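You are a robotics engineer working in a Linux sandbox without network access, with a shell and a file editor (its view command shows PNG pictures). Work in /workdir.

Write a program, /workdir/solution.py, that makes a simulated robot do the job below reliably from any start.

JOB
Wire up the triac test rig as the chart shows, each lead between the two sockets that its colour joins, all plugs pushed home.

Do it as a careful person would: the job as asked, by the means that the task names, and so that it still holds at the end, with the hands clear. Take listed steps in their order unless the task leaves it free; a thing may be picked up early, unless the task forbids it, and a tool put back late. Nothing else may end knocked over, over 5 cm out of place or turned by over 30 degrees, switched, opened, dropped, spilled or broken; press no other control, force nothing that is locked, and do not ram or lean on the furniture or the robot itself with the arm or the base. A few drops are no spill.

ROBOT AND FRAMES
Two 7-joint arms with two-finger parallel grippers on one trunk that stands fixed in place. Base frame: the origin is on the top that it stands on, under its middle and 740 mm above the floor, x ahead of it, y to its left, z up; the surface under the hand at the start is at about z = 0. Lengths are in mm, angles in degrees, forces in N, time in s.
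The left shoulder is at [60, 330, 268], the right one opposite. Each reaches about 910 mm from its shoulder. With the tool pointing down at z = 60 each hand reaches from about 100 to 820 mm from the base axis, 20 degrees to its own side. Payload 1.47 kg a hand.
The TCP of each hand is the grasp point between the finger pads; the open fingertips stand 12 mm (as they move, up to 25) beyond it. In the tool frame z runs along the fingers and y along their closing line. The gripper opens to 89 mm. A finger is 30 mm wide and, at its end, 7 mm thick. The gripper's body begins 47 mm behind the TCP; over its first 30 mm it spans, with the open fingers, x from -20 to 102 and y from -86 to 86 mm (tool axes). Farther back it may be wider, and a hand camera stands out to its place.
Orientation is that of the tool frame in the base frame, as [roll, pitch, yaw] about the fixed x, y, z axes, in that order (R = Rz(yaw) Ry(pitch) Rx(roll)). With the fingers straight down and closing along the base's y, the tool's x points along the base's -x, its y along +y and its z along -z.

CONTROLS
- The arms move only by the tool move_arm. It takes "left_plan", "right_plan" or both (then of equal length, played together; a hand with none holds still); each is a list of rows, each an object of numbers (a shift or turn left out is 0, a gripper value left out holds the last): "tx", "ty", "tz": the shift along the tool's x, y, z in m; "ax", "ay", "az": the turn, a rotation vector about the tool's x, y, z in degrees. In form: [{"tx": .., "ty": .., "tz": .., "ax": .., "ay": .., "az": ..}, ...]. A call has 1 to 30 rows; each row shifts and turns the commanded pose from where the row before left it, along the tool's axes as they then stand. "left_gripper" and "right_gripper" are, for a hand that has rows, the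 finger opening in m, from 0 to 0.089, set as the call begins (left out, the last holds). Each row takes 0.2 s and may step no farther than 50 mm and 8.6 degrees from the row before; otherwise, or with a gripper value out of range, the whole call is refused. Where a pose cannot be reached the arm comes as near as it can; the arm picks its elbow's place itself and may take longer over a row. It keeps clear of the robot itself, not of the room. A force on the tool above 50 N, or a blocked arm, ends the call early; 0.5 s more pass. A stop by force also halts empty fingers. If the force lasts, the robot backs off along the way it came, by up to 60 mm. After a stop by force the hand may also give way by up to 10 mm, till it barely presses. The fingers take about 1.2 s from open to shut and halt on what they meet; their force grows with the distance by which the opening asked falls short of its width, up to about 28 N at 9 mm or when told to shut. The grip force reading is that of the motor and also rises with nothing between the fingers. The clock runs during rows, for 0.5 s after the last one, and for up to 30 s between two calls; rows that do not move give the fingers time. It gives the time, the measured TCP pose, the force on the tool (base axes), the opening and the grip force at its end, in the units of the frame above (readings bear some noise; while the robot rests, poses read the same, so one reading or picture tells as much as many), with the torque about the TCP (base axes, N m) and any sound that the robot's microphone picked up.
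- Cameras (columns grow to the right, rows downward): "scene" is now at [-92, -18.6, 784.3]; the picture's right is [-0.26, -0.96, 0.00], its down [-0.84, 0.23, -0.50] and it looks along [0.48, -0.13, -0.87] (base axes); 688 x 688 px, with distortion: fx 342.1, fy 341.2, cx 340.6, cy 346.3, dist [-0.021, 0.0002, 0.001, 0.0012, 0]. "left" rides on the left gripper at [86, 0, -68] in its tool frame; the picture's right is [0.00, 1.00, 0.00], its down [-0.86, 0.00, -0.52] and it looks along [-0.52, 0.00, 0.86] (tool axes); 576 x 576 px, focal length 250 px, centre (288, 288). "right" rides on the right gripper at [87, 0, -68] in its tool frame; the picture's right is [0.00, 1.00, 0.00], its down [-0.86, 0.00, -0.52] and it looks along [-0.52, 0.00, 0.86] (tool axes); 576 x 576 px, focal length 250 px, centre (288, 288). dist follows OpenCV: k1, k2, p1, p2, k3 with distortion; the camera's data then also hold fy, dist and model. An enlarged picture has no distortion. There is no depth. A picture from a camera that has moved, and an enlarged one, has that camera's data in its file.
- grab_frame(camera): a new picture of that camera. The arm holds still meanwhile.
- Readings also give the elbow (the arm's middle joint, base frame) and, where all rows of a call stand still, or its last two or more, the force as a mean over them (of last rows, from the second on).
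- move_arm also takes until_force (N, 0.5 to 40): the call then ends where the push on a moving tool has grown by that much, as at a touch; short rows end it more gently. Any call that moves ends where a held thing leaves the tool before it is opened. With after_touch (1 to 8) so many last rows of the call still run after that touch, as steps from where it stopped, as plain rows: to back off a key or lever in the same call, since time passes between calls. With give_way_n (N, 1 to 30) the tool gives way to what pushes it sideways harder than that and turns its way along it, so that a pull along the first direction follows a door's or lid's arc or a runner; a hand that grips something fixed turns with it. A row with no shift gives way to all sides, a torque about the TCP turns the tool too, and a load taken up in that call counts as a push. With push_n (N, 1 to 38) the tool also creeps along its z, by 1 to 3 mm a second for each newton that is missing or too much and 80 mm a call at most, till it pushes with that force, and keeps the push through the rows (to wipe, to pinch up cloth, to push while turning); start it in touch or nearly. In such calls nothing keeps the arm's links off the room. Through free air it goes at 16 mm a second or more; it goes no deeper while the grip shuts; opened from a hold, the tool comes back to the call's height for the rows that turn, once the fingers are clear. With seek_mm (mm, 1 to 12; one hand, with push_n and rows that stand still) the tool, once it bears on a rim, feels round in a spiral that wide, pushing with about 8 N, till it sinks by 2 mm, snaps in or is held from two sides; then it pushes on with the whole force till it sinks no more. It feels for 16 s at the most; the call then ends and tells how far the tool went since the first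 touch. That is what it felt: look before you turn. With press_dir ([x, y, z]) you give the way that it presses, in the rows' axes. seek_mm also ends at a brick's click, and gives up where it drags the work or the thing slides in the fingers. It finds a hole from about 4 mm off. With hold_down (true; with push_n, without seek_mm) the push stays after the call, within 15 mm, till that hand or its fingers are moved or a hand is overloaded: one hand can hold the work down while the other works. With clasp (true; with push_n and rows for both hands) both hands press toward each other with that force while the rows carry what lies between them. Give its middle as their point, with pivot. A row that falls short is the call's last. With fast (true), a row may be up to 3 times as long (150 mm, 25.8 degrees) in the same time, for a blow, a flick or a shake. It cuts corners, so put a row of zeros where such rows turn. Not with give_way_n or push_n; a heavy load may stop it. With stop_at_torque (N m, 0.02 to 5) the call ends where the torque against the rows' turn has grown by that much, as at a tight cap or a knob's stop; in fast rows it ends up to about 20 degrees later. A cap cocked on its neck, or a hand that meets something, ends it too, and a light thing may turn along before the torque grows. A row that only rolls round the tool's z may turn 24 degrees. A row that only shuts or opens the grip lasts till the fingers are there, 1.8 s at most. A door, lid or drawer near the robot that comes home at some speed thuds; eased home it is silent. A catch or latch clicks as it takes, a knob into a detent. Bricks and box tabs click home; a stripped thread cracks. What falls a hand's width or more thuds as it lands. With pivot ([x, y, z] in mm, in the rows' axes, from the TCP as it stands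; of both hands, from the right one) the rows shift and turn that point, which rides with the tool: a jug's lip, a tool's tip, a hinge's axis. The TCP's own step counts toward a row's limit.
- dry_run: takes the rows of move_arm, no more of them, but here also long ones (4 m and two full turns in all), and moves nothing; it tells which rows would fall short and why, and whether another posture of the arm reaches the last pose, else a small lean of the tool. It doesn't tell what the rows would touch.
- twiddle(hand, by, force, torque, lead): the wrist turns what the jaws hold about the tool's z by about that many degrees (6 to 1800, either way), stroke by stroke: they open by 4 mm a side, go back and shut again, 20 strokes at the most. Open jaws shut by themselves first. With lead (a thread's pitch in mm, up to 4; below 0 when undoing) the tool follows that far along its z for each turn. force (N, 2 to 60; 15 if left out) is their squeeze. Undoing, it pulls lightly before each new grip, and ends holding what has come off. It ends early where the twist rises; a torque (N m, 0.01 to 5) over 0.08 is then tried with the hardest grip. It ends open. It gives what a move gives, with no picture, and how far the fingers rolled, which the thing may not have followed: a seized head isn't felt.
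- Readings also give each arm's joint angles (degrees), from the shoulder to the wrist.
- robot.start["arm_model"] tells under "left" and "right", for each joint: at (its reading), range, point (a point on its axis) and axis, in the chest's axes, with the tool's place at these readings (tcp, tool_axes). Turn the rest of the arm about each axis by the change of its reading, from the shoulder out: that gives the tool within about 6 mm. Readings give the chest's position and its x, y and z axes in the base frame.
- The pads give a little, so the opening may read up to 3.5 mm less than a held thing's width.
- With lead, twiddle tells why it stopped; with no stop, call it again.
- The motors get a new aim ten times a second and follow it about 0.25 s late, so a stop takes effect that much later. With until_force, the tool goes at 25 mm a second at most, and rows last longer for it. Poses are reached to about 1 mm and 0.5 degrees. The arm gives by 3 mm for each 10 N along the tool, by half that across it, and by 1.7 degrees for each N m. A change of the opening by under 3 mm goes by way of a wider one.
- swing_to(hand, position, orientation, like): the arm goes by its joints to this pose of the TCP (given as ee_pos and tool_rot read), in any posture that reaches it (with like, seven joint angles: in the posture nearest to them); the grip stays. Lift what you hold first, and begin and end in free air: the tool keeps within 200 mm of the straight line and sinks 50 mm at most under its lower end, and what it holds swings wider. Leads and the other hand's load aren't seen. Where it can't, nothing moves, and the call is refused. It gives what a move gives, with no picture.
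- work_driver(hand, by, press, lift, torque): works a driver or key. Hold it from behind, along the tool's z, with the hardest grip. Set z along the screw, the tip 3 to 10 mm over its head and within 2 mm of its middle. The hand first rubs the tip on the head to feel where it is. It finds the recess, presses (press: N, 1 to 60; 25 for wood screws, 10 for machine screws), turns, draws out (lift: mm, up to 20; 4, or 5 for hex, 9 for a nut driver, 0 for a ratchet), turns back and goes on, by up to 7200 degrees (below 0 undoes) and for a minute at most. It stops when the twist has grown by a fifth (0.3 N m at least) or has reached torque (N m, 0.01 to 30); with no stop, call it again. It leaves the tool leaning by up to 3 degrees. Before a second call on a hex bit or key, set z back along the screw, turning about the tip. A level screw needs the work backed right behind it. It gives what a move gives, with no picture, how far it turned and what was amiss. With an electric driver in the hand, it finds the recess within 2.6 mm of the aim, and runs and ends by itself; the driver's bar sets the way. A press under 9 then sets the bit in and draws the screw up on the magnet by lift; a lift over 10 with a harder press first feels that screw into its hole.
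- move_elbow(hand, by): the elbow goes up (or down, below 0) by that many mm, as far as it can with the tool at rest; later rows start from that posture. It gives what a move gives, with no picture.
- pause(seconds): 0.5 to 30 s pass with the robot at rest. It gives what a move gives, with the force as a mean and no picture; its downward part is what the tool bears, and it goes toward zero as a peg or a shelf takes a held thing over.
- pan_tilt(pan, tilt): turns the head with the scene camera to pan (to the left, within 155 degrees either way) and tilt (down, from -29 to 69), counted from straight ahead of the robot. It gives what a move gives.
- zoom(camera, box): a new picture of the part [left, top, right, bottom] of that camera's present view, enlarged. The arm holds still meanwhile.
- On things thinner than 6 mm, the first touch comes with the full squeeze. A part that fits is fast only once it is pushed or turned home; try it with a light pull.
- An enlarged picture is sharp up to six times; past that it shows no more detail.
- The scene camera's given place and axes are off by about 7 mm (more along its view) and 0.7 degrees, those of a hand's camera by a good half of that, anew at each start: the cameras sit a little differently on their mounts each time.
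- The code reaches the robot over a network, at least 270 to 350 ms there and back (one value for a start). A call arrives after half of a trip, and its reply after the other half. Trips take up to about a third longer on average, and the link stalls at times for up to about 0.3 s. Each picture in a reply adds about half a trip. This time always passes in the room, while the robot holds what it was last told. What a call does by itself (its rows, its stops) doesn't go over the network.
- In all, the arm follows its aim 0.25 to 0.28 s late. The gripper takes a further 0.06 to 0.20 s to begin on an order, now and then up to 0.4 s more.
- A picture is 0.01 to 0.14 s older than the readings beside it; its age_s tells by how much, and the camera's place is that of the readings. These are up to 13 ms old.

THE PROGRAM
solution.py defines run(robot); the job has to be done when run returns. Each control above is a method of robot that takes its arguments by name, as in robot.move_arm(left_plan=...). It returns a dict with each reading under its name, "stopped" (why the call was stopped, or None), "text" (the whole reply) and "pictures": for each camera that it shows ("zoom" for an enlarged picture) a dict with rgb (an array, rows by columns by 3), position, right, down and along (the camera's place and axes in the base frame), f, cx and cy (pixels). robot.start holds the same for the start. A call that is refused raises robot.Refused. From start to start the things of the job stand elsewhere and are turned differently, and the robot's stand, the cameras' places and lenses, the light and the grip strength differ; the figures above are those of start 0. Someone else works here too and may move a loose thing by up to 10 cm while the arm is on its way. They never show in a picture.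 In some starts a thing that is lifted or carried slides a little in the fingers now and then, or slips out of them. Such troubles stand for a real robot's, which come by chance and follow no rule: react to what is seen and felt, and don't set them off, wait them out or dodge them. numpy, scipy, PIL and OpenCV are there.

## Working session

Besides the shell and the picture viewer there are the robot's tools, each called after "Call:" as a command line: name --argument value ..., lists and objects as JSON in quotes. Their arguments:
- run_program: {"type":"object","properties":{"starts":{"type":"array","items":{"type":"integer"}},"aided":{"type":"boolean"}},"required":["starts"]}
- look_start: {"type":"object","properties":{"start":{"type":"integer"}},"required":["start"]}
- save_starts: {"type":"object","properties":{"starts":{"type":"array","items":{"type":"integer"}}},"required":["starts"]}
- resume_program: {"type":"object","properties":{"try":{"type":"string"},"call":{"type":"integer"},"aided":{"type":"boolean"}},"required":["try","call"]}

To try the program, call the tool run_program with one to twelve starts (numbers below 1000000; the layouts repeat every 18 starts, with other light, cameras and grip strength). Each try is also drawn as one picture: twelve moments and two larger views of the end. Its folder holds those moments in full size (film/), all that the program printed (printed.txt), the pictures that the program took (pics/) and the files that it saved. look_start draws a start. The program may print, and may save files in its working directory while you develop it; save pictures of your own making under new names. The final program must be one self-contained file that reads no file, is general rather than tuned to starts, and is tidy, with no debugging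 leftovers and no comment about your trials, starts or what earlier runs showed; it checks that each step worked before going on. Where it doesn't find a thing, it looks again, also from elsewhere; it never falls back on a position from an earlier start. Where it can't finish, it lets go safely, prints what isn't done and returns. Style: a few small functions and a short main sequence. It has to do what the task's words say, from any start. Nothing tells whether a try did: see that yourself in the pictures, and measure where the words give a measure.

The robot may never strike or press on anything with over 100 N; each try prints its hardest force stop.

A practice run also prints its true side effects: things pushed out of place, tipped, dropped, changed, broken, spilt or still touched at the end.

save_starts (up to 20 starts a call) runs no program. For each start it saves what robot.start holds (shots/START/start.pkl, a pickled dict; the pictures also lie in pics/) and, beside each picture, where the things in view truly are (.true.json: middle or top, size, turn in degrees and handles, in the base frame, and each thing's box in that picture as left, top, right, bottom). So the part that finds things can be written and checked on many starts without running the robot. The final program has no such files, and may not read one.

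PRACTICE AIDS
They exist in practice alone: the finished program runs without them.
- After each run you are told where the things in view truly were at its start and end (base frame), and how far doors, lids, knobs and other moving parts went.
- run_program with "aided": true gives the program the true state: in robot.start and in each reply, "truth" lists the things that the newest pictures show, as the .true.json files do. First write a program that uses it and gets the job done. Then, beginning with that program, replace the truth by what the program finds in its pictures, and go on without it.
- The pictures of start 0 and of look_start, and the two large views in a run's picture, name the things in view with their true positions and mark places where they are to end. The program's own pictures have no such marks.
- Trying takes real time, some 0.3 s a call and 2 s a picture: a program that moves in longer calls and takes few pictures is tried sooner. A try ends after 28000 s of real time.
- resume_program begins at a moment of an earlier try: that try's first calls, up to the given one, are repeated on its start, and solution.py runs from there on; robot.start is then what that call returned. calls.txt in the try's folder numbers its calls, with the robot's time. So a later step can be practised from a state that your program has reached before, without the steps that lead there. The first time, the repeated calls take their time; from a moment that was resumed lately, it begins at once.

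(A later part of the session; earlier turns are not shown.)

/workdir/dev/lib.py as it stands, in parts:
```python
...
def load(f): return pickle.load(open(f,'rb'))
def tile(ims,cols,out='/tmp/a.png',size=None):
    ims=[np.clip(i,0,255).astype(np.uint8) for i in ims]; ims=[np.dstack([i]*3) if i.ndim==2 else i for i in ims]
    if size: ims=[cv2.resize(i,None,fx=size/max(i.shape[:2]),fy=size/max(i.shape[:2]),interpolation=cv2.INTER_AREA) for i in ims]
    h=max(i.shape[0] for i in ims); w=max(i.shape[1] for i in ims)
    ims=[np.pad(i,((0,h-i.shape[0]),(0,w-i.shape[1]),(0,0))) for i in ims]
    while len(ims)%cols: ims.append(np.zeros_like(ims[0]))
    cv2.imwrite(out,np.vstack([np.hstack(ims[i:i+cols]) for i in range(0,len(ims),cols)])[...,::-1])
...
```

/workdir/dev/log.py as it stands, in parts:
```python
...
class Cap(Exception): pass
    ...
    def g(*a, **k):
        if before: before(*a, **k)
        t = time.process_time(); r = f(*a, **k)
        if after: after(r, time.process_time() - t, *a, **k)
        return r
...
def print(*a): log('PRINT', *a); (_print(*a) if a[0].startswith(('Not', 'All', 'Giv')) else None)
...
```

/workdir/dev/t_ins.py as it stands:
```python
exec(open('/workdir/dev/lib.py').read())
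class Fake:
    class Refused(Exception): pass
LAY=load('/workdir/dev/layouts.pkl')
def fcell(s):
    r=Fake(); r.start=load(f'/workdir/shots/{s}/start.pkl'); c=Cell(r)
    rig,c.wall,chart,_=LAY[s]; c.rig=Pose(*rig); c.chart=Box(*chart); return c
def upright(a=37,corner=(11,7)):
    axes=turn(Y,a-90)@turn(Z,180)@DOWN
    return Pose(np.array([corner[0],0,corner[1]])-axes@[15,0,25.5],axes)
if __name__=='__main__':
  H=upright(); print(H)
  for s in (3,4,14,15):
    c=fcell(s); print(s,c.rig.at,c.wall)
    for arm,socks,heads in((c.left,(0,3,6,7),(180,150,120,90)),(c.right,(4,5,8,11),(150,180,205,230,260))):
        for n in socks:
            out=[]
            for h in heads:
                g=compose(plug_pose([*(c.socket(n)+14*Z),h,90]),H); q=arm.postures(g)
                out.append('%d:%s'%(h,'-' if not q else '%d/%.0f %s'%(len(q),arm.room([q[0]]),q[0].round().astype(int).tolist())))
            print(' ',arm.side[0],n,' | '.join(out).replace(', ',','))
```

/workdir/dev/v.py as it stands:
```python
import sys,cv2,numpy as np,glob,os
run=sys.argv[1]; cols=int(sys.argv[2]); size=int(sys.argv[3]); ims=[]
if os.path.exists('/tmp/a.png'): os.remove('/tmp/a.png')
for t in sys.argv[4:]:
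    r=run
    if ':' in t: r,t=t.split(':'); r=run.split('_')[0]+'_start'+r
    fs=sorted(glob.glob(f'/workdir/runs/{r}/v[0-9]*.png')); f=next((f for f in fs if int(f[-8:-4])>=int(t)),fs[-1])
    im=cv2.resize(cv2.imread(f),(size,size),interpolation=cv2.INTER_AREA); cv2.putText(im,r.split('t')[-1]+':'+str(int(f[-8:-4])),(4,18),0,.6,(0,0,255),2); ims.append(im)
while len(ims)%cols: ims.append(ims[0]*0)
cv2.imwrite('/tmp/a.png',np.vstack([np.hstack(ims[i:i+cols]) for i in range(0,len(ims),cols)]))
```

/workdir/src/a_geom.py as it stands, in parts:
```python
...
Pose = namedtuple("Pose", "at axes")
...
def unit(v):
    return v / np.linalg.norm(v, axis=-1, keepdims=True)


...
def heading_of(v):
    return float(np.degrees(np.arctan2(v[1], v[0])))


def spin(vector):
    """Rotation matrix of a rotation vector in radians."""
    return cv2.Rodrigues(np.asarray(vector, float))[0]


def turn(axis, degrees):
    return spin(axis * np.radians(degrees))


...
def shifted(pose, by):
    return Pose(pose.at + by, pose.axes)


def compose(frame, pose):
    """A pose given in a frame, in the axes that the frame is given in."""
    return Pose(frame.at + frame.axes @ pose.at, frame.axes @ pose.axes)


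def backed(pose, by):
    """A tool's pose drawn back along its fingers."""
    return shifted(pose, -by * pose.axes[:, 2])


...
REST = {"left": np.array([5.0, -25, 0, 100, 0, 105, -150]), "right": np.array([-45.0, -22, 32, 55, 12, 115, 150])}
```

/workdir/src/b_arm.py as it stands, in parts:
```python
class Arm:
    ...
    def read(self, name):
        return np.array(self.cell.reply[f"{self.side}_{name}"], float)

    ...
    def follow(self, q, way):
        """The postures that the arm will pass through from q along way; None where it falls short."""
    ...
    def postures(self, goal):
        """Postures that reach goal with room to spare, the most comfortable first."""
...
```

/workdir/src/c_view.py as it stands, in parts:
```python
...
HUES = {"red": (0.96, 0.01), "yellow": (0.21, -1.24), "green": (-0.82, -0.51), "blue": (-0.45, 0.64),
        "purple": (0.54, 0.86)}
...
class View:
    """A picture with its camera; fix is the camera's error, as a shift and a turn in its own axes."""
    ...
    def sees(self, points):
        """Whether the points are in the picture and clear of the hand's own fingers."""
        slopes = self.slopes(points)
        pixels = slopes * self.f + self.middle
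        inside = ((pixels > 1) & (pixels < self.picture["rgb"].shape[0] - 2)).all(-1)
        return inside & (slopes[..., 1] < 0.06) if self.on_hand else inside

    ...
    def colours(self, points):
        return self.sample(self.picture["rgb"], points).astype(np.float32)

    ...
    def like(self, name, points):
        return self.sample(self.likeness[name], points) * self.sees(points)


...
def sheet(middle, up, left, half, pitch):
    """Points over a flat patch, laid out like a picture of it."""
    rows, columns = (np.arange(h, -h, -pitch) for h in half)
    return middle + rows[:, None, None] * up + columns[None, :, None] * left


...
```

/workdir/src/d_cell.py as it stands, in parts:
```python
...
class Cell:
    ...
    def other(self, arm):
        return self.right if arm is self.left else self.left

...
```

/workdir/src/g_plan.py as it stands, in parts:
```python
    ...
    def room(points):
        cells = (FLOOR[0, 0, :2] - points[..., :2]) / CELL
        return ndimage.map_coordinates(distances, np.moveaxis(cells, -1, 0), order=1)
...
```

Call:
run_program --starts '[0,1,3,7,8,13]' --aided true

```text
start 0: the program ran to its end; ended at 78 s after 43 calls; force stops 0; side effects: none; picture: runs/016_start0/film.png
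truly, at the start (base frame, mm): black lead middle [484.0, 129.0, 3.0]; black plug middle [386.0, 146.0, 6.0], turned -89.0 degrees; black plug middle [386.0, 108.0, 6.0], turned -89.0 degrees; blue lead middle [303.0, 0.0, 3.0]; blue plug middle [205.0, 19.0, 6.0], turned -90.0 degrees; blue plug middle [205.0, -19.0, 6.0], turned -90.0 degrees; green lead middle [405.0, 26.0, 3.0]; green plug middle [308.0, 50.0, 6.0], turned -93.0 degrees; green plug middle [307.0, 12.0, 6.0], turned -93.0 degrees; red lead middle [291.0, -301.0, 3.0]; red plug middle [193.0, -276.0, 6.0], turned -89.0 degrees; red plug middle [194.0, -314.0, 6.0], turned -89.0 degrees; yellow lead middle [351.0, -400.0, 4.0]; yellow plug middle [251.0, -392.0, 6.0], turned -85.0 degrees; yellow plug middle [258.0, -430.0, 6.0], turned -84.0 degrees; purple lead middle [346.0, -447.0, 4.0]
truly, at the end (base frame, mm): black lead middle [484.0, 129.0, 3.0]; black plug middle [386.0, 146.0, 6.0], turned -89.0 degrees; black plug middle [386.0, 108.0, 6.0], turned -89.0 degrees; blue lead middle [303.0, 0.0, 3.0]; blue plug middle [205.0, 19.0, 6.0], turned -90.0 degrees; blue plug middle [205.0, -19.0, 6.0], turned -90.0 degrees; green lead middle [405.0, 26.0, 3.0]; green plug middle [308.0, 50.0, 6.0], turned -93.0 degrees; green plug middle [307.0, 12.0, 6.0], turned -93.0 degrees; red lead middle [291.0, -301.0, 3.0]; red plug middle [193.0, -276.0, 6.0], turned -89.0 degrees; red plug middle [194.0, -314.0, 6.0], turned -89.0 degrees; yellow lead middle [351.0, -400.0, 4.0]; purple lead middle [346.0, -447.0, 4.0]; black knob middle [325.0, 270.0, 9.0], turned -90.0 degrees; dimmer board middle [480.0, 327.0, 31.0], turned -90.0 degrees
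recent call last):
  File "solution.py", line 1235, in run
    take(cell, plan); hold = L.load[1]
    ~~~~^^^^^^^^^^^^
  File "solution.py", line 963, in take
    arm, plug, hold = plan.arm, plan.plug, plan.hold
                      ^^^^^^^^
AttributeError: 'NoneType' object has no attribute 'arm'

start 1: the program ran to its end; ended at 77 s after 39 calls; force stops 0; side effects: none; picture: runs/016_start1/film.png
truly, at the start (base frame, mm): black lead middle [358.0, 200.0, 3.0]; black plug middle [270.0, 246.0, 6.0], turned -106.0 degrees; black plug middle [259.0, 209.0, 6.0], turned -106.0 degrees; blue lead middle [455.0, 103.0, 3.0]; blue plug middle [359.0, 115.0, 6.0], turned -86.0 degrees; blue plug middle [362.0, 77.0, 6.0], turned -86.0 degrees; green lead middle [244.0, -112.0, 3.0]; green plug middle [174.0, -42.0, 6.0], turned -124.0 degrees; green plug middle [152.0, -74.0, 6.0], turned -124.0 degrees; red lead middle [357.0, -234.0, 3.0]; red plug middle [260.0, -254.0, 6.0], turned -67.0 degrees; red plug middle [274.0, -289.0, 6.0], turned -67.0 degrees; yellow lead middle [253.0, -310.0, 3.0]; yellow plug middle [153.0, -292.0, 6.0], turned -69.0 degrees; yellow plug middle [167.0, -327.0, 6.0], turned -69.0 degrees; purple lead middle [363.0, -372.0, 3.0]
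truly, at the end (base frame, mm): black lead middle [358.0, 200.0, 3.0]; black plug middle [270.0, 246.0, 6.0], turned -106.0 degrees; black plug middle [259.0, 209.0, 6.0], turned -106.0 degrees; blue lead middle [455.0, 103.0, 3.0]; blue plug middle [359.0, 115.0, 6.0], turned -86.0 degrees; blue plug middle [362.0, 77.0, 6.0], turned -86.0 degrees; green lead middle [244.0, -112.0, 3.0]; green plug middle [174.0, -42.0, 6.0], turned -124.0 degrees; green plug middle [152.0, -74.0, 6.0], turned -124.0 degrees; red lead middle [357.0, -234.0, 3.0]; red plug middle [260.0, -254.0, 6.0], turned -67.0 degrees; red plug middle [274.0, -289.0, 6.0], turned -67.0 degrees; yellow lead middle [253.0, -310.0, 3.0]; yellow plug middle [153.0, -292.0, 6.0], turned -69.0 degrees; yellow plug middle [167.0, -327.0, 6.0], turned -69.0 degrees; purple lead middle [363.0, -372.0, 3.0]
recent call last):
  File "solution.py", line 1235, in run
    take(cell, plan); hold = L.load[1]
    ~~~~^^^^^^^^^^^^
  File "solution.py", line 963, in take
    arm, plug, hold = plan.arm, plan.plug, plan.hold
                      ^^^^^^^^
AttributeError: 'NoneType' object has no attribute 'arm'

start 3: the program ran to its end; ended at 164 s after 95 calls; force stops 0; side effects: dim knob1 was pushed out of place; rig black lead a is still touched; picture: runs/016_start3/film.png
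truly, at the start (base frame, mm): black lead middle [268.0, 275.0, 3.0]; black plug middle [169.0, 254.0, 6.0], turned -62.0 degrees; black plug middle [187.0, 220.0, 6.0], turned -62.0 degrees; blue lead middle [305.0, 163.0, 3.0]; blue plug middle [207.0, 181.0, 6.0], turned -90.0 degrees; blue plug middle [207.0, 143.0, 6.0], turned -90.0 degrees; green lead middle [214.0, 28.0, 3.0]; green plug middle [164.0, 9.0, 6.0], turned -119.0 degrees; green plug middle [146.0, -25.0, 6.0], turned -119.0 degrees; red lead middle [461.0, -290.0, 3.0]; red plug middle [364.0, -269.0, 6.0], turned -91.0 degrees; red plug middle [363.0, -307.0, 6.0], turned -91.0 degrees; yellow lead middle [381.0, -333.0, 3.0]; yellow plug middle [279.0, -328.0, 6.0], turned -74.0 degrees; yellow plug middle [289.0, -364.0, 6.0], turned -74.0 degrees; purple lead middle [307.0, -435.0, 3.0]
truly, at the end (base frame, mm): black lead middle [377.0, 251.0, 133.0]; black plug middle [377.0, 215.0, 265.0], turned -22.0 degrees; black plug middle [335.0, 305.0, 6.0], turned 177.0 degrees; blue lead middle [305.0, 163.0, 3.0]; blue plug middle [207.0, 181.0, 6.0], turned -90.0 degrees; blue plug middle [207.0, 143.0, 6.0], turned -90.0 degrees; green lead middle [214.0, 28.0, 3.0]; green plug middle [164.0, 9.0, 6.0], turned -119.0 degrees; green plug middle [146.0, -25.0, 6.0], turned -119.0 degrees; red lead middle [461.0, -290.0, 3.0]; red plug middle [364.0, -269.0, 6.0], turned -91.0 degrees; red plug middle [363.0, -307.0, 6.0], turned -91.0 degrees; yellow lead middle [381.0, -333.0, 3.0]; yellow plug middle [279.0, -328.0, 6.0], turned -74.0 degrees; yellow plug middle [289.0, -364.0, 6.0], turned -74.0 degrees; purple lead middle [307.0, -435.0, 3.0]
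         ~~~~~~~~~^^^^^^^^^^^^^^^^^^^^^^^^
  File "solution.py", line 276, in play
    raise Setback(f"the {self.side} arm was stopped: {stopped}")
<run_path>.Setback: the right arm was stopped: stopped in row 14 (right hand): the held thing left the tool; the commanded pose is now the measured one

start 7: the program ran to its end; ended at 70 s after 39 calls; force stops 0; side effects: none; picture: runs/016_start7/film.png
truly, at the start (base frame, mm): black lead middle [282.0, 277.0, 3.0]; black plug middle [182.0, 258.0, 6.0], turned -55.0 degrees; black plug middle [203.0, 226.0, 6.0], turned -55.0 degrees; blue lead middle [305.0, 143.0, 3.0]; blue plug middle [209.0, 166.0, 6.0], turned -93.0 degrees; blue plug middle [207.0, 128.0, 6.0], turned -93.0 degrees; green lead middle [282.0, 18.0, 3.0]; green plug middle [199.0, 34.0, 6.0], turned -115.0 degrees; green plug middle [184.0, -1.0, 6.0], turned -115.0 degrees; red lead middle [342.0, -249.0, 3.0]; red plug middle [240.0, -251.0, 6.0], turned -66.0 degrees; red plug middle [255.0, -286.0, 6.0], turned -66.0 degrees; yellow lead middle [279.0, -349.0, 3.0]; yellow plug middle [184.0, -320.0, 6.0], turned -96.0 degrees; yellow plug middle [180.0, -358.0, 6.0], turned -96.0 degrees; purple lead middle [381.0, -413.0, 3.0]
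truly, at the end (base frame, mm): black lead middle [282.0, 277.0, 3.0]; black plug middle [182.0, 258.0, 6.0], turned -55.0 degrees; black plug middle [203.0, 226.0, 6.0], turned -55.0 degrees; blue lead middle [305.0, 143.0, 3.0]; blue plug middle [209.0, 166.0, 6.0], turned -93.0 degrees; blue plug middle [207.0, 128.0, 6.0], turned -93.0 degrees; green lead middle [282.0, 18.0, 3.0]; green plug middle [199.0, 34.0, 6.0], turned -115.0 degrees; green plug middle [184.0, -1.0, 6.0], turned -115.0 degrees; red lead middle [342.0, -249.0, 3.0]; red plug middle [240.0, -251.0, 6.0], turned -66.0 degrees; red plug middle [255.0, -286.0, 6.0], turned -66.0 degrees; yellow lead middle [279.0, -349.0, 3.0]; yellow plug middle [184.0, -320.0, 6.0], turned -96.0 degrees; purple lead middle [381.0, -413.0, 3.0]; black knob middle [265.0, 320.0, 9.0], turned -90.0 degrees
recent call last):
  File "solution.py", line 1235, in run
    take(cell, plan); hold = L.load[1]
    ~~~~^^^^^^^^^^^^
  File "solution.py", line 963, in take
    arm, plug, hold = plan.arm, plan.plug, plan.hold
                      ^^^^^^^^
AttributeError: 'NoneType' object has no attribute 'arm'

start 8: the program ran to its end; ended at 165 s after 100 calls; force stops 0; side effects: rig black lead a is still touched; picture: runs/016_start8/film.png
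truly, at the start (base frame, mm): black lead middle [294.0, 268.0, 3.0]; black plug middle [195.0, 266.0, 6.0], turned -78.0 degrees; black plug middle [202.0, 229.0, 6.0], turned -78.0 degrees; blue lead middle [269.0, 143.0, 3.0]; blue plug middle [171.0, 157.0, 6.0], turned -87.0 degrees; blue plug middle [172.0, 119.0, 6.0], turned -87.0 degrees; green lead middle [262.0, 68.0, 3.0]; green plug middle [173.0, 22.0, 6.0], turned -52.0 degrees; green plug middle [197.0, -8.0, 6.0], turned -52.0 degrees; red lead middle [247.0, -249.0, 3.0]; red plug middle [183.0, -173.0, 6.0], turned -129.0 degrees; red plug middle [159.0, -203.0, 6.0], turned -129.0 degrees; yellow lead middle [394.0, -369.0, 3.0]; yellow plug middle [305.0, -325.0, 6.0], turned -102.0 degrees; yellow plug middle [295.0, -362.0, 6.0], turned -106.0 degrees; purple lead middle [323.0, -366.0, 4.0]
truly, at the end (base frame, mm): black lead middle [412.0, 267.0, 142.0]; black plug middle [380.0, 212.0, 264.0], turned -38.0 degrees; black plug middle [405.0, 248.0, 11.0], turned 51.0 degrees; blue lead middle [269.0, 143.0, 3.0]; blue plug middle [171.0, 157.0, 6.0], turned -87.0 degrees; blue plug middle [172.0, 119.0, 6.0], turned -87.0 degrees; green lead middle [262.0, 68.0, 3.0]; green plug middle [173.0, 22.0, 6.0], turned -52.0 degrees; green plug middle [197.0, -8.0, 6.0], turned -52.0 degrees; red lead middle [247.0, -249.0, 3.0]; red plug middle [183.0, -173.0, 6.0], turned -129.0 degrees; red plug middle [159.0, -203.0, 6.0], turned -129.0 degrees; yellow lead middle [394.0, -369.0, 3.0]; yellow plug middle [305.0, -325.0, 6.0], turned -102.0 degrees; yellow plug middle [295.0, -362.0, 6.0], turned -106.0 degrees; purple lead middle [323.0, -366.0, 4.0]
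         ~~~~~~~~~^^^^^^^^^^^^^^^^^^^^^^^^
  File "solution.py", line 276, in play
    raise Setback(f"the {self.side} arm was stopped: {stopped}")
<run_path>.Setback: the right arm was stopped: stopped in row 13 (right hand): the held thing left the tool; the commanded pose is now the measured one

start 13: the program ran to its end; ended at 160 s after 95 calls; force stops 0; side effects: the physics blew up; pressed on the robot itself with the arm or base; pressed on bench with the arm or base; pressed on shield bag with the arm or base; pressed on cabinet with the arm or base; picture: runs/016_start13/film.png
truly, at the start (base frame, mm): black lead middle [461.0, 194.0, 3.0]; black plug middle [373.0, 239.0, 6.0], turned -107.0 degrees; black plug middle [362.0, 203.0, 6.0], turned -107.0 degrees; blue lead middle [392.0, 157.0, 3.0]; blue plug middle [292.0, 171.0, 6.0], turned -74.0 degrees; blue plug middle [302.0, 134.0, 6.0], turned -74.0 degrees; green lead middle [287.0, 47.0, 3.0]; green plug middle [191.0, 62.0, 6.0], turned -92.0 degrees; green plug middle [189.0, 24.0, 6.0], turned -92.0 degrees; red lead middle [261.0, -223.0, 3.0]; red plug middle [162.0, -208.0, 6.0], turned -64.0 degrees; red plug middle [179.0, -243.0, 6.0], turned -64.0 degrees; yellow lead middle [324.0, -293.0, 3.0]; yellow plug middle [225.0, -305.0, 6.0], turned -72.0 degrees; yellow plug middle [237.0, -341.0, 6.0], turned -72.0 degrees; purple lead middle [450.0, -455.0, 3.0]
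, **options)
           ~~~~~~~~~^^^^^^^^^^^^^^^^^^^^^^^^
  File "solution.py", line 276, in play
    raise Setback(f"the {self.side} arm was stopped: {stopped}")
<run_path>.Setback: the right arm was stopped: stopped in row 1: the simulation cannot go on; the commanded pose is now the measured one
```

```bash
cd /workdir; for s in 3 8 13; do echo == $s; grep -vE "glance|plug |settle|^ |Trace" runs/016_start$s/log.txt | cut -c1-520; done; tail -5 runs/016_start13/calls.txt | cut -c1-200
```

```text
== 3
[33 61] COLOUR black
[47 90]   gripped 12.0 28.0 F [-0.6  0.1 -0.7]
[49 110] hanger [349. -11. 424.] h248
[75 133] WATCH 115.5:380,47,129 t3 y137 | 117.1:380,47,129 t3 y137 | 118.7:380,47,129 t3 y137 | 120.3:380,47,129 t3 y137 | 121.9:380,47,129 t3 y137 | 123.5:380,47,129 t3 y137 | 125.1:380,47,129 t3 y137 | 126.7:380,47,129 t3 y137 | 128.3:380,47,129 t3 y137 | 129.9:380,47,129 t3 y137 | 131.5:380,47,129 t3 y137 | 133.1:380,47,129 t3 y137
[78 137] WATCH 137.0:380,47,129 t3 y137
[81 142] WATCH 141.7:380,47,129 t3 y137
[84 146] WATCH 145.5:380,47,129 t3 y137
[88 151] WATCH 150.8:380,47,129 t3 y137
[93 156] WATCH 154.1:380,47,129 t1 y137 | 155.7:380,47,129 t1 y137
[93 156] CAUGHT [380.  47. 133.] 16.5 28.0
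[95 164]     move_arm {} row 14 (right hand): the held thing left the tool; the commanded pose []
<run_path>.Setback: the right arm was stopped: stopped in row 14 (right hand): the held thing left the tool; the commanded pose is now the measured one

== 8
[37 61] COLOUR black
[50 88]     move_arm {'until_force': 5} row 3 (left hand): the force on the tool changed by as much as was as []
[52 92]   gripped 11.9 26.0 F [ 0.4 -0.7 -0.7]
[54 112] hanger [336.  -3. 424.] h232
[80 135] WATCH 117.0:383,45,126 t2 y131 | 118.6:383,45,126 t2 y131 | 120.1:383,45,126 t2 y131 | 121.8:383,45,126 t2 y131 | 123.3:383,45,126 t2 y131 | 125.0:383,45,126 t2 y131 | 126.6:383,45,126 t2 y131 | 128.3:383,45,126 t2 y131 | 129.8:383,45,126 t2 y131 | 131.4:383,45,126 t2 y131 | 132.9:383,45,126 t2 y131 | 134.6:383,45,126 t2 y131
[83 138] WATCH 138.5:383,45,126 t2 y131
[86 143] WATCH 143.2:383,45,126 t2 y131
[89 147] WATCH 147.1:383,45,126 t2 y131
[93 152] WATCH 152.4:383,45,126 t2 y131
[98 157] WATCH 155.8:385,45,126 t2 y130 | 157.3:385,45,126 t2 y130
[98 157] CAUGHT [383.  45. 130.] 16.8 26.0
[100 165]     move_arm {} row 13 (right hand): the held thing left the tool; the commanded pose ['heard: thud']
<run_path>.Setback: the right arm was stopped: stopped in row 13 (right hand): the held thing left the tool; the commanded pose is now the measured one

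== 13
[33 60] COLOUR green
[47 87]   gripped 11.9 27.5 F [ 0.2 -0.2 -0.4]
[49 106] hanger [315.  42. 424.] h178
[75 130] WATCH 111.2:374,36,127 t8 y79 | 112.9:374,36,127 t8 y79 | 114.5:374,36,127 t8 y79 | 116.2:374,36,127 t8 y79 | 117.9:374,36,127 t8 y79 | 119.5:374,36,127 t8 y79 | 121.2:374,36,127 t8 y79 | 123.0:374,36,127 t8 y79 | 124.7:374,36,127 t8 y79 | 126.4:374,36,127 t8 y79 | 128.1:374,36,127 t8 y79 | 129.7:374,36,127 t8 y79
[78 134] WATCH 133.6:374,36,127 t8 y79
[81 138] WATCH 138.3:374,36,127 t8 y79
[84 142] WATCH 142.2:374,36,127 t8 y79
[88 148] WATCH 147.7:374,36,127 t8 y79
[93 153] WATCH 151.0:374,37,127 t6 y89 | 152.7:374,37,127 t6 y89
[93 153] CAUGHT [374.  36. 131.] 11.8 27.5
[95 160]     move_arm {} row 1: the simulation cannot go on; the commanded pose is now the mea []
<run_path>.Setback: the right arm was stopped: stopped in row 1: the simulation cannot go on; the commanded pose is now the measured one

91 151.4 s zoom
92 152.7 s move_arm
93 153.0 s zoom
94 156.8 s move_arm
95 160.2 s move_arm
```

View /workdir/runs/016_start8/film.png

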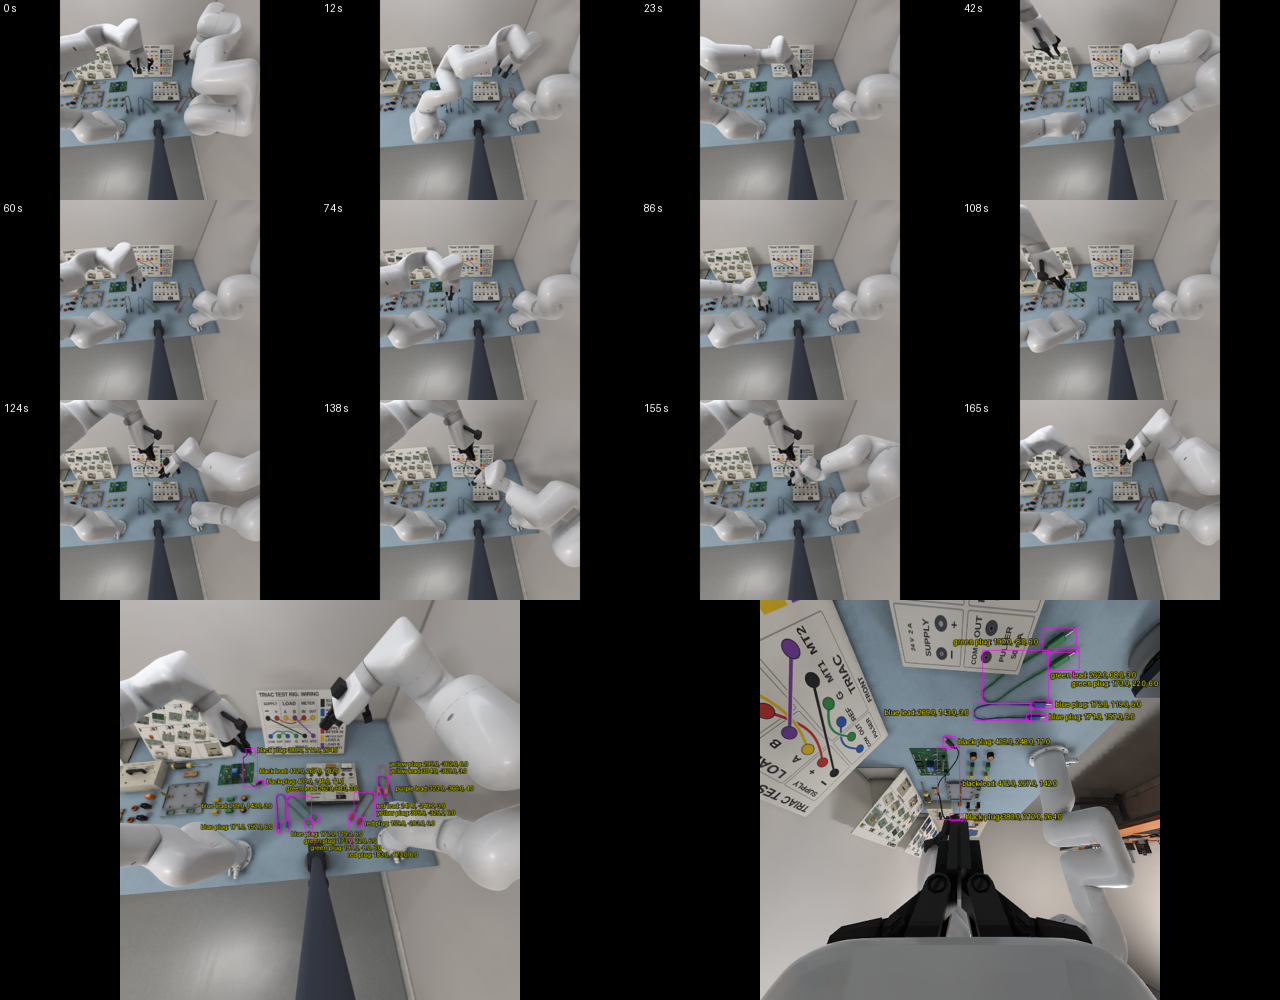

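```bash
cd /workdir
python dev/v.py 016_start3 5 390 75 78 81 84 88 8:80 8:83 8:86 8:89 8:93 13:75 13:78 13:81 13:84 13:88
```

```text
(no output)
```

View /tmp/a.png

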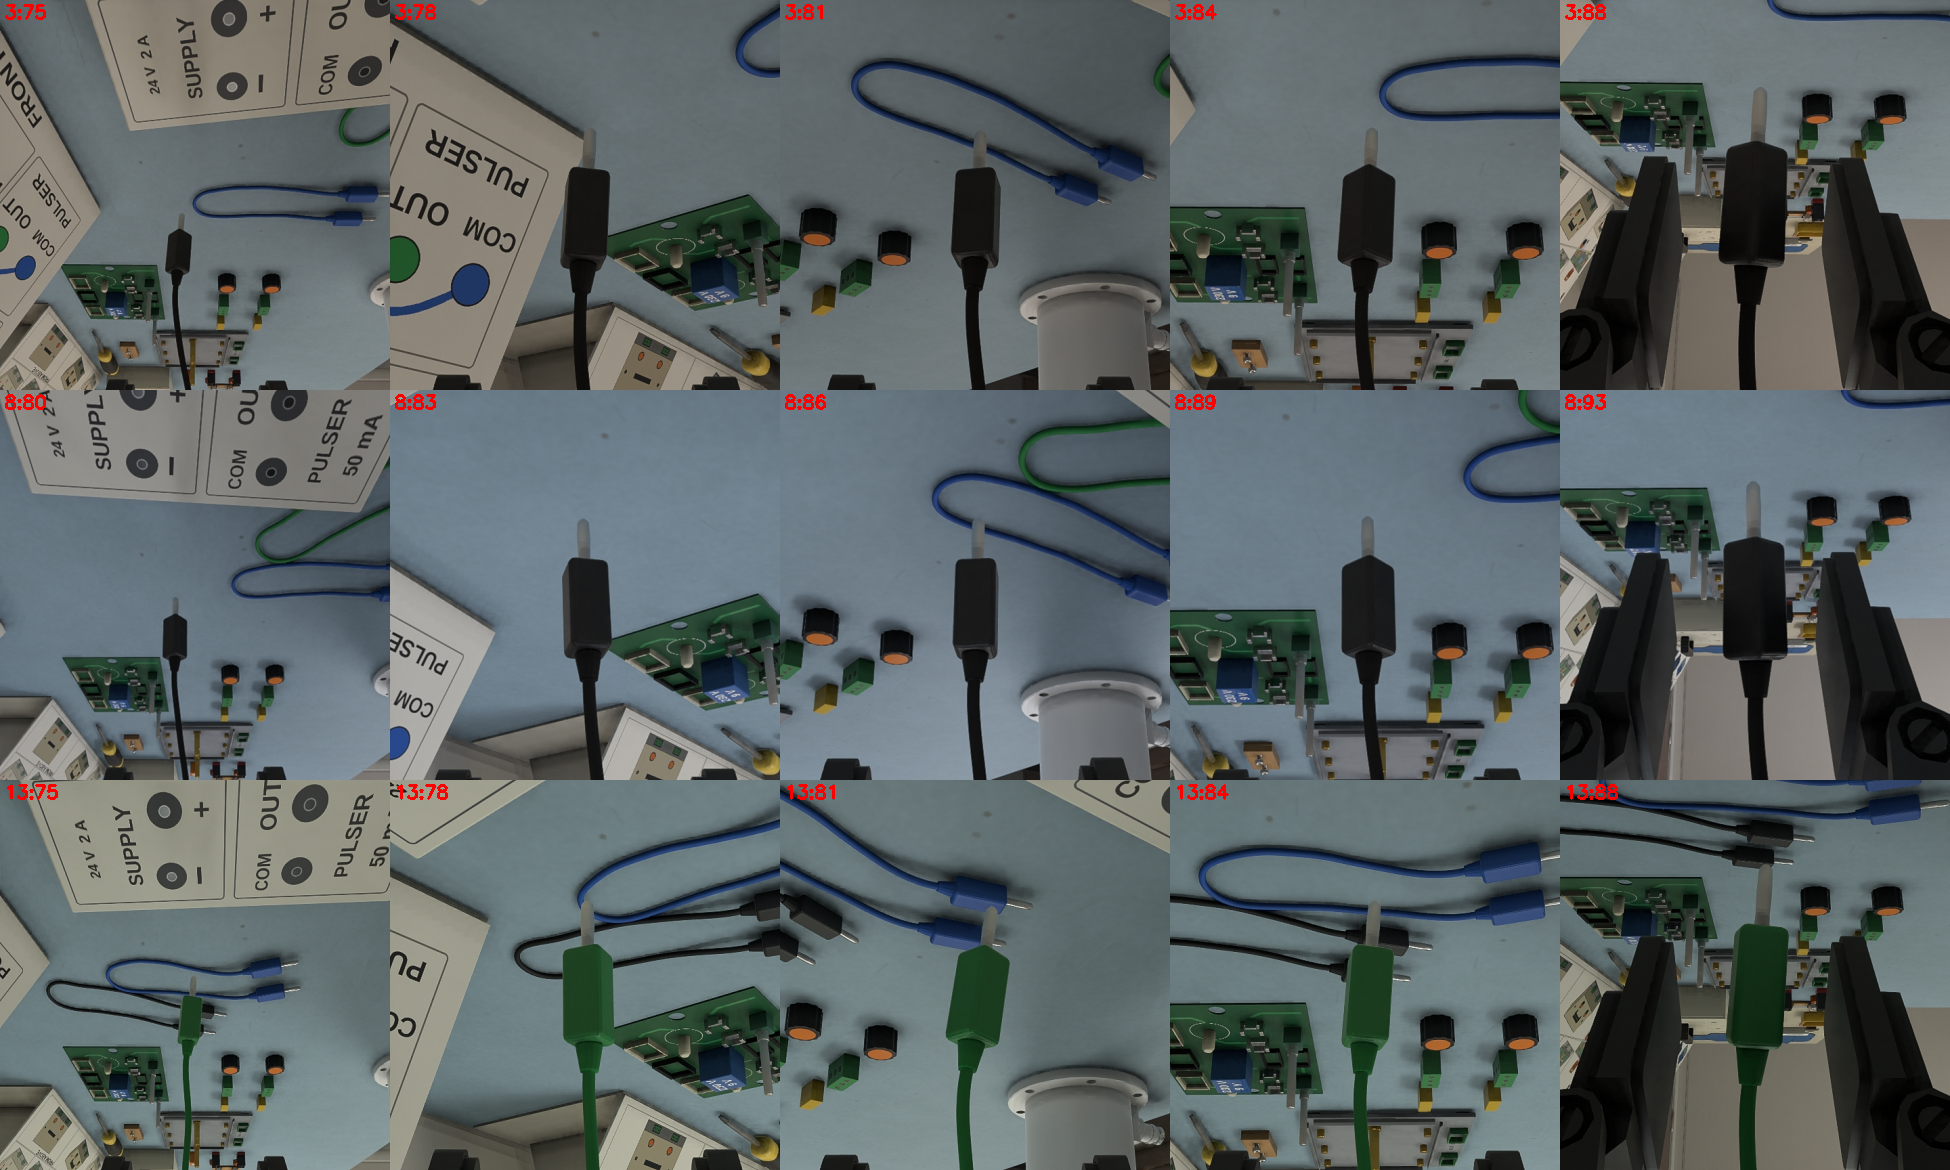

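```bash
cd /workdir; cp -r src dev/src_old1; cat > src/e_plug.py <<'E'


# ---------------------------------------------------------------- plugs

# A plug's pose: the middle of its body, x along the pin, y and z square to its sides.
SHOULDER_X = 14.0
# Body, relief and the start of the cable as rounded boxes: middle, half sizes, rounding.
PLUG_PARTS = [(0.3 * X, np.array([11.5, 4, 4]), 2.0), (-14 * X, 1.5 * X, 3.1), (-19 * X, 2 * X, 2.3),
              (-24 * X, 3 * X, 1.7)]
CROSS = 28 * np.array([X, -X, Y, -Y])
PITCH = 1.5
Fit = namedtuple("Fit", "pose spread cost")


def plug_pose(at, heading, dip=0):
    return Pose(np.array(at, float), turn(Z, heading) @ turn(Y, dip))


def plug_template(heading):
    """Weights that answer to a plug's body with its cable behind it and nothing in front or beside it."""
    along, across = np.moveaxis((sheet(np.zeros(3), X, Y, (33, 33), PITCH) @ turn(Z, heading))[..., :2], -1, 0)
    across = np.abs(across)
    zones = [(1.0, (np.abs(along) < 13) & (across < 5)),
             (0.25, (np.abs(along + 21) < 6) & (across < 2.2)),
             (-0.4, (np.abs(along) < 14) & (np.abs(across - 12) < 2.5)),
             (-0.4, (np.abs(along - 22) < 4) & (across < 6)),
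             (-0.3, (np.abs(along + 24) < 4) & (np.abs(across - 8) < 2.5))]
    return sum(weight * zone / zone.sum() for weight, zone in zones).astype(np.float32)


TEMPLATES = {heading: plug_template(heading) for heading in range(-180, 180, 12)}


def plug_spots(view, colour, plane, half, within=180):
    """Poses in the xy plane of a frame, turned from its x by within at most, where the view may show a plug."""
    points = sheet(plane.at, *plane.axes.T[:2], (half, half), PITCH)
    image = view.like(colour, points).astype(np.float32)
    headings = [heading for heading in TEMPLATES if abs(heading) <= within]
    scores = np.array([cv2.filter2D(image, -1, TEMPLATES[h], borderType=cv2.BORDER_CONSTANT) for h in headings])
    best = scores.max(0)
    peaks = np.argwhere((best > 0.72) & (best == ndimage.maximum_filter(best, 11)))
    peaks = sorted(peaks.tolist(), key=lambda peak: -best[tuple(peak)])[:8]
    return [Pose(points[r, c], plane.axes @ turn(Z, headings[scores[:, r, c].argmax()])) for r, c in peaks]


def outside(plug, origin, rays):
    """How far each ray passes from the plug; below zero it hits it."""
    d = rays @ plug.axes
    j, k = [1, 2, 0], [2, 0, 1]
    width = np.hypot(d[:, j], d[:, k]) + 1e-9
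    nearest = 1e3
    for middle, half, rounding in PLUG_PARTS:
        o = (origin - plug.at) @ plug.axes - middle
        miss = np.abs(o[j] * d[:, k] - o[k] * d[:, j]) - half[j] * np.abs(d[:, k]) - half[k] * np.abs(d[:, j])
        nearest = np.minimum(nearest, (miss / width).max(1) - rounding)
    return nearest


class Outline:
    """What some views show of one colour round a place, to be matched by a plug's outline."""

    def __init__(self, views, colour, plug, margin=8):
        self.sights = []
        for view in views:
            ray = unit(plug.at - view.at)
            side = unit(np.cross(ray, view.axes[:, 1]))
            points = sheet(plug.at, side, np.cross(ray, side), (36, 36), 0.8)
            rays = unit(points - view.at)
            gap = outside(plug, view.at, rays.reshape(-1, 3)).reshape(points.shape[:2])
            hidden = np.max([view.like(other, points) for other in HUES if other != colour], 0) > 0.5
            used = view.sees(points) & (gap < margin) & ~(hidden & (plug.axes[2, 0] > -0.7))
            self.sights.append((view.at, rays[used], view.like(colour, points)[used]))

    def fit(self, plug, free, soft=0.4):
        """Adjust what free names: x, y and z of the place, and the plug's roll, dip and heading."""
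        chosen = np.array([name in free for name in "xyzrdh"] + [soft < 1])

        def posed(values):
            p = np.zeros(7)
            p[chosen] = values
            return Pose(plug.at + p[:3], plug.axes @ spin(np.radians(p[3:6] * [8, 3, 3]))), 0.5 + p[6] / 3

        def misses(values):
            pose, spread = posed(values)
            return np.concatenate([expit((spread - outside(pose, origin, rays)) / soft) - seen
                                   for origin, rays, seen in self.sights] + [[(spread - 0.5) * 3]])

        result = least_squares(misses, np.zeros(chosen.sum()), max_nfev=12, ftol=2e-3)
        return Fit(*posed(result.x), 2 * result.cost)

    def match(self, fit):
        """For each view: the colour's share inside the outline less its share just outside."""
        shares = []
        for origin, rays, seen in self.sights:
            gap = outside(fit.pose, origin, rays) - fit.spread
            inner, rim = gap < -0.7, (gap > 1) & (gap < 4)
            shares.append(seen[inner].sum() / max(inner.sum(), 420) - seen[rim].sum() / max(rim.sum(), 1))
        return shares


def rough_plug(views, colour, plug, depths, free):
    """A plug's pose, roughly, from where the first view shows it and how far along that ray the second one puts it."""
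    ray = unit(plug.at - views[0].at)
    inner = sheet(plug.at, *plug.axes.T[:2], (13, 5), 2.0)
    depth = max(depths, key=lambda depth: views[1].like(colour, inner + depth * ray).mean() - abs(depth) / 500)
    plug = shifted(plug, depth * ray)
    return Outline(views, colour, plug).fit(plug, free, 1.0).pose


def looks_wired(views, colour, plug):
    """Whether a thin cable of the plug's colour leaves its tail."""
    tail = sheet(plug.at - 25 * plug.axes[:, 0], *plug.axes.T[:2], (5, 8), 1.0)
    return any(view.like(colour, tail).max(1).mean() > 0.4 for view in views)
E
cat >> dev/lib.py <<'E'
def lview(run,n):
    import os
    while not os.path.exists(f'/workdir/runs/{run}/v{n:04d}.png'): n+=1
    pic,fix,white,spot,truth=load(f'/workdir/runs/{run}/v{n:04d}.pkl'); pic['rgb']=cv2.imread(f'/workdir/runs/{run}/v{n:04d}.png')[...,::-1].copy()
    v=View(pic,fix,white=white); v.spot,v.truth,v.tag=spot,truth,'%04d'%n; return v
def overlay(v,colour,pose,half=36):
    ray=unit(pose.at-v.at); side=unit(np.cross(ray,Z)); pts=sheet(pose.at,np.cross(side,ray),-side,(half,half),.2)
    im=v.colours(pts)*1.4; g=outside(pose,v.at,unit(pts-v.at).reshape(-1,3)).reshape(im.shape[:2]); m=np.dstack([v.like(colour,pts)*255]*3)
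    for i in (im,m): i[np.abs(g)<.1]=(255,0,255)
    return np.vstack([im,m])
E
cat > dev/t_hang.py <<'E'
exec(open('/workdir/dev/lib.py').read())
ims=[]
for run,colour,ns in (('016_start3','black',(75,78,81,84)),('016_start8','black',(80,83,86,89)),('016_start13','green',(75,78,81,84))):
    V=[lview(run,n) for n in ns]; t=[t for t in V[-1].truth if t['name']==colour+' plug' and t['centre'][2]>60 and t['centre'][2]<200][0]
    t0=time.time()
    plane=plug_pose([370,40,130],270,90); sp=plug_spots(V[0],colour,plane,100,40); print([(s.at.round(),s.axes[:,0].round(2)) for s in sp])
    for vs in (V[:2],V[:3],V):
        p=rough_plug(vs[:2],colour,sp[0],range(-90,90,3),'xyzdh')
        o=Outline(vs,colour,p,5)
        fits=[o.fit(Pose(p.at,p.axes@turn(X,r)),'xyzrdh') for r in (0,30,-30)]
        f=min(fits,key=lambda f:f.cost)
        print(len(vs),'err',f.pose.at+4*f.pose.axes[:,0]-t['centre'],'tilt %.1f'%np.degrees(np.arccos(-f.pose.axes[2,0])),t['tilt'],'roll',[round(heading_of(g.pose.axes[:,2])%90) for g in fits],t['yaw']%90,[round(g.cost) for g in fits],'spread %.2f'%f.spread,np.round(o.match(f),2).tolist(),'%.1fs'%(time.time()-t0))
    ims+=[overlay(v,colour,f.pose,30) for v in V]
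tile(ims,6)
E
python dev/t_hang.py
```

```text
[(array([380.,  40., 135.]), array([-0., -0., -1.])), (array([462.,  40., 182.]), array([-0.4,  0. , -0.9]))]
2 err [-0.2  0.6 -0.6] tilt 3.9 3 roll [50, 50, 50] 47.0 [130, 130, 130] spread 0.00 [0.96, 0.92] 1.1s
3 err [-0.1  0.8 -0.9] tilt 2.9 3 roll [47, 47, 47] 47.0 [179, 179, 179] spread -0.01 [0.96, 0.92, 0.97] 2.1s
4 err [-0.1  0.8 -0.9] tilt 2.9 3 roll [47, 47, 47] 47.0 [252, 252, 252] spread -0.00 [0.96, 0.92, 0.97, 0.93] 3.4s
[(array([383.,  40., 130.]), array([-0., -0., -1.]))]
2 err [ 0.3 -0.1 -0.1] tilt 4.1 2 roll [43, 63, 43] 41.0 [121, 134, 121] spread -0.12 [0.97, 0.94] 0.9s
3 err [ 0.7  0.5 -0.4] tilt 3.3 2 roll [40, 40, 40] 41.0 [159, 159, 159] spread -0.10 [0.96, 0.95, 0.98] 1.9s
4 err [ 0.6  0.5 -0.4] tilt 3.4 2 roll [40, 40, 40] 41.0 [203, 203, 203] spread -0.07 [0.96, 0.94, 0.98, 0.97] 3.2s
[(array([374.,  40., 123.]), array([-0., -0., -1.]))]
2 err [-0.7  0.1 -0.9] tilt 11.2 8 roll [83, 83, 83] 79.0 [117, 117, 117] spread 0.02 [0.97, 0.94] 0.9s
3 err [-0.3  0.9 -1.5] tilt 9.2 8 roll [83, 83, 30] 79.0 [184, 184, 317] spread 0.05 [0.97, 0.94, 0.97] 1.8s
4 err [-0.3  0.8 -1.4] tilt 9.4 8 roll [85, 85, 85] 79.0 [221, 221, 221] spread 0.06 [0.97, 0.94, 0.96, 0.98] 3.0s
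```

View /tmp/a.png

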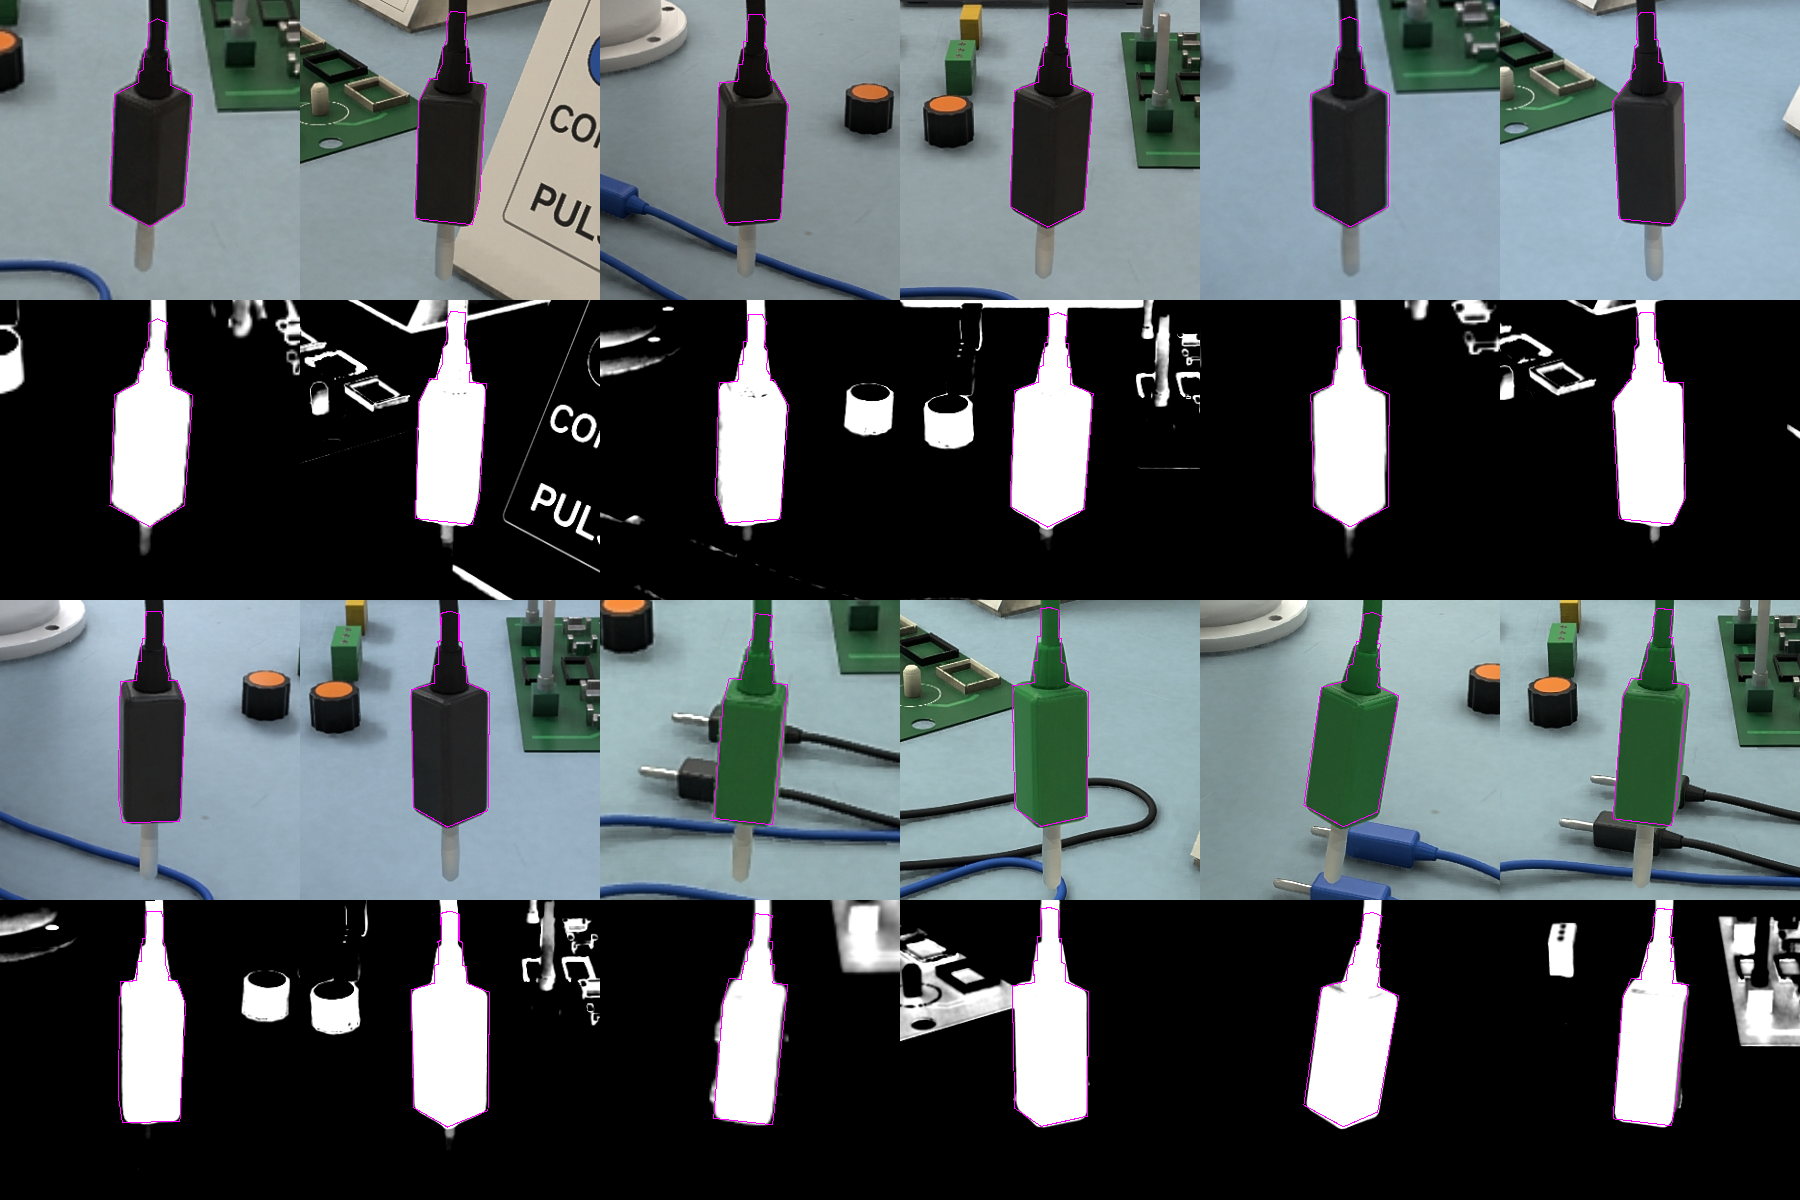

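```bash
cd /workdir; cat > dev/t_catch.py <<'E'
exec(open('/workdir/dev/t_ins.py').read().split("if __name__")[0])
H=upright()
cells=[fcell(s) for s in (2,3,9,15,14)]
side=sys.argv[1]; own=90 if side=='left' else 270
heads=list(range(own-75,own+76,15)); print(' '*16,''.join('%4d'%h for h in heads))
for C in ([340,-40,170],[400,-40,170],[400,20,170],[440,-40,170],[440,20,170],[400,-100,170],[440,-100,200],[400,20,220]):
    row=[]
    for h in heads:
        k=0
        for c in cells:
            arm=getattr(c,side); oth=c.other(arm); d=turn(Z,own+180)@X
            hang=compose(plug_pose(C+60*d+252*Z,own+180,53),H); qo=oth.postures(hang)
            if not qo: continue
            rest=dict(REST); REST[oth.side]=qo[0]
            q0=arm.postures(backed(compose(plug_pose(C,own,90),H),140)); g=compose(plug_pose(C,h,90),H)
            k+=bool(q0) and arm.room(arm.follow(q0[0],[backed(g,80),g]),36)>0
            REST.update(rest)
        row.append(k)
    print('%-16s'%C,''.join('%4d'%k for k in row),flush=True)
E
python dev/t_catch.py left > /tmp/a.txt & python dev/t_catch.py right > /tmp/b.txt; wait; cat /tmp/a.txt /tmp/b.txt
```

```text
                   15  30  45  60  75  90 105 120 135 150 165
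[340, -40, 170]     5   5   5   5   5   5   5   5   5   0   0
[400, -40, 170]     5   5   5   5   5   5   5   5   5   0   0
[400, 20, 170]      5   5   5   5   5   5   5   5   5   5   0
[440, -40, 170]     2   5   5   5   5   5   5   5   5   0   0
[440, 20, 170]      3   4   5   5   5   5   5   5   5   5   0
[400, -100, 170]    5   5   5   5   5   5   5   5   0   0   0
[440, -100, 200]    0   5   5   5   5   5   5   5   0   0   0
[400, 20, 220]      5   5   5   5   5   5   5   5   5   5   0
                  195 210 225 240 255 270 285 300 315 330 345
[340, -40, 170]     0   5   5   5   5   5   5   5   5   5   5
[400, -40, 170]     0   5   5   5   5   5   5   5   5   5   5
[400, 20, 170]      0   3   5   5   5   5   5   5   5   5   5
[440, -40, 170]     3   5   5   5   5   5   5   5   5   5   3
[440, 20, 170]      0   3   5   5   5   5   5   5   5   5   2
[400, -100, 170]    5   5   5   5   5   5   5   5   5   5   5
[440, -100, 200]    5   5   5   5   5   5   5   5   5   5   5
[400, 20, 220]      0   3   5   5   5   5   5   5   5   5   5
```

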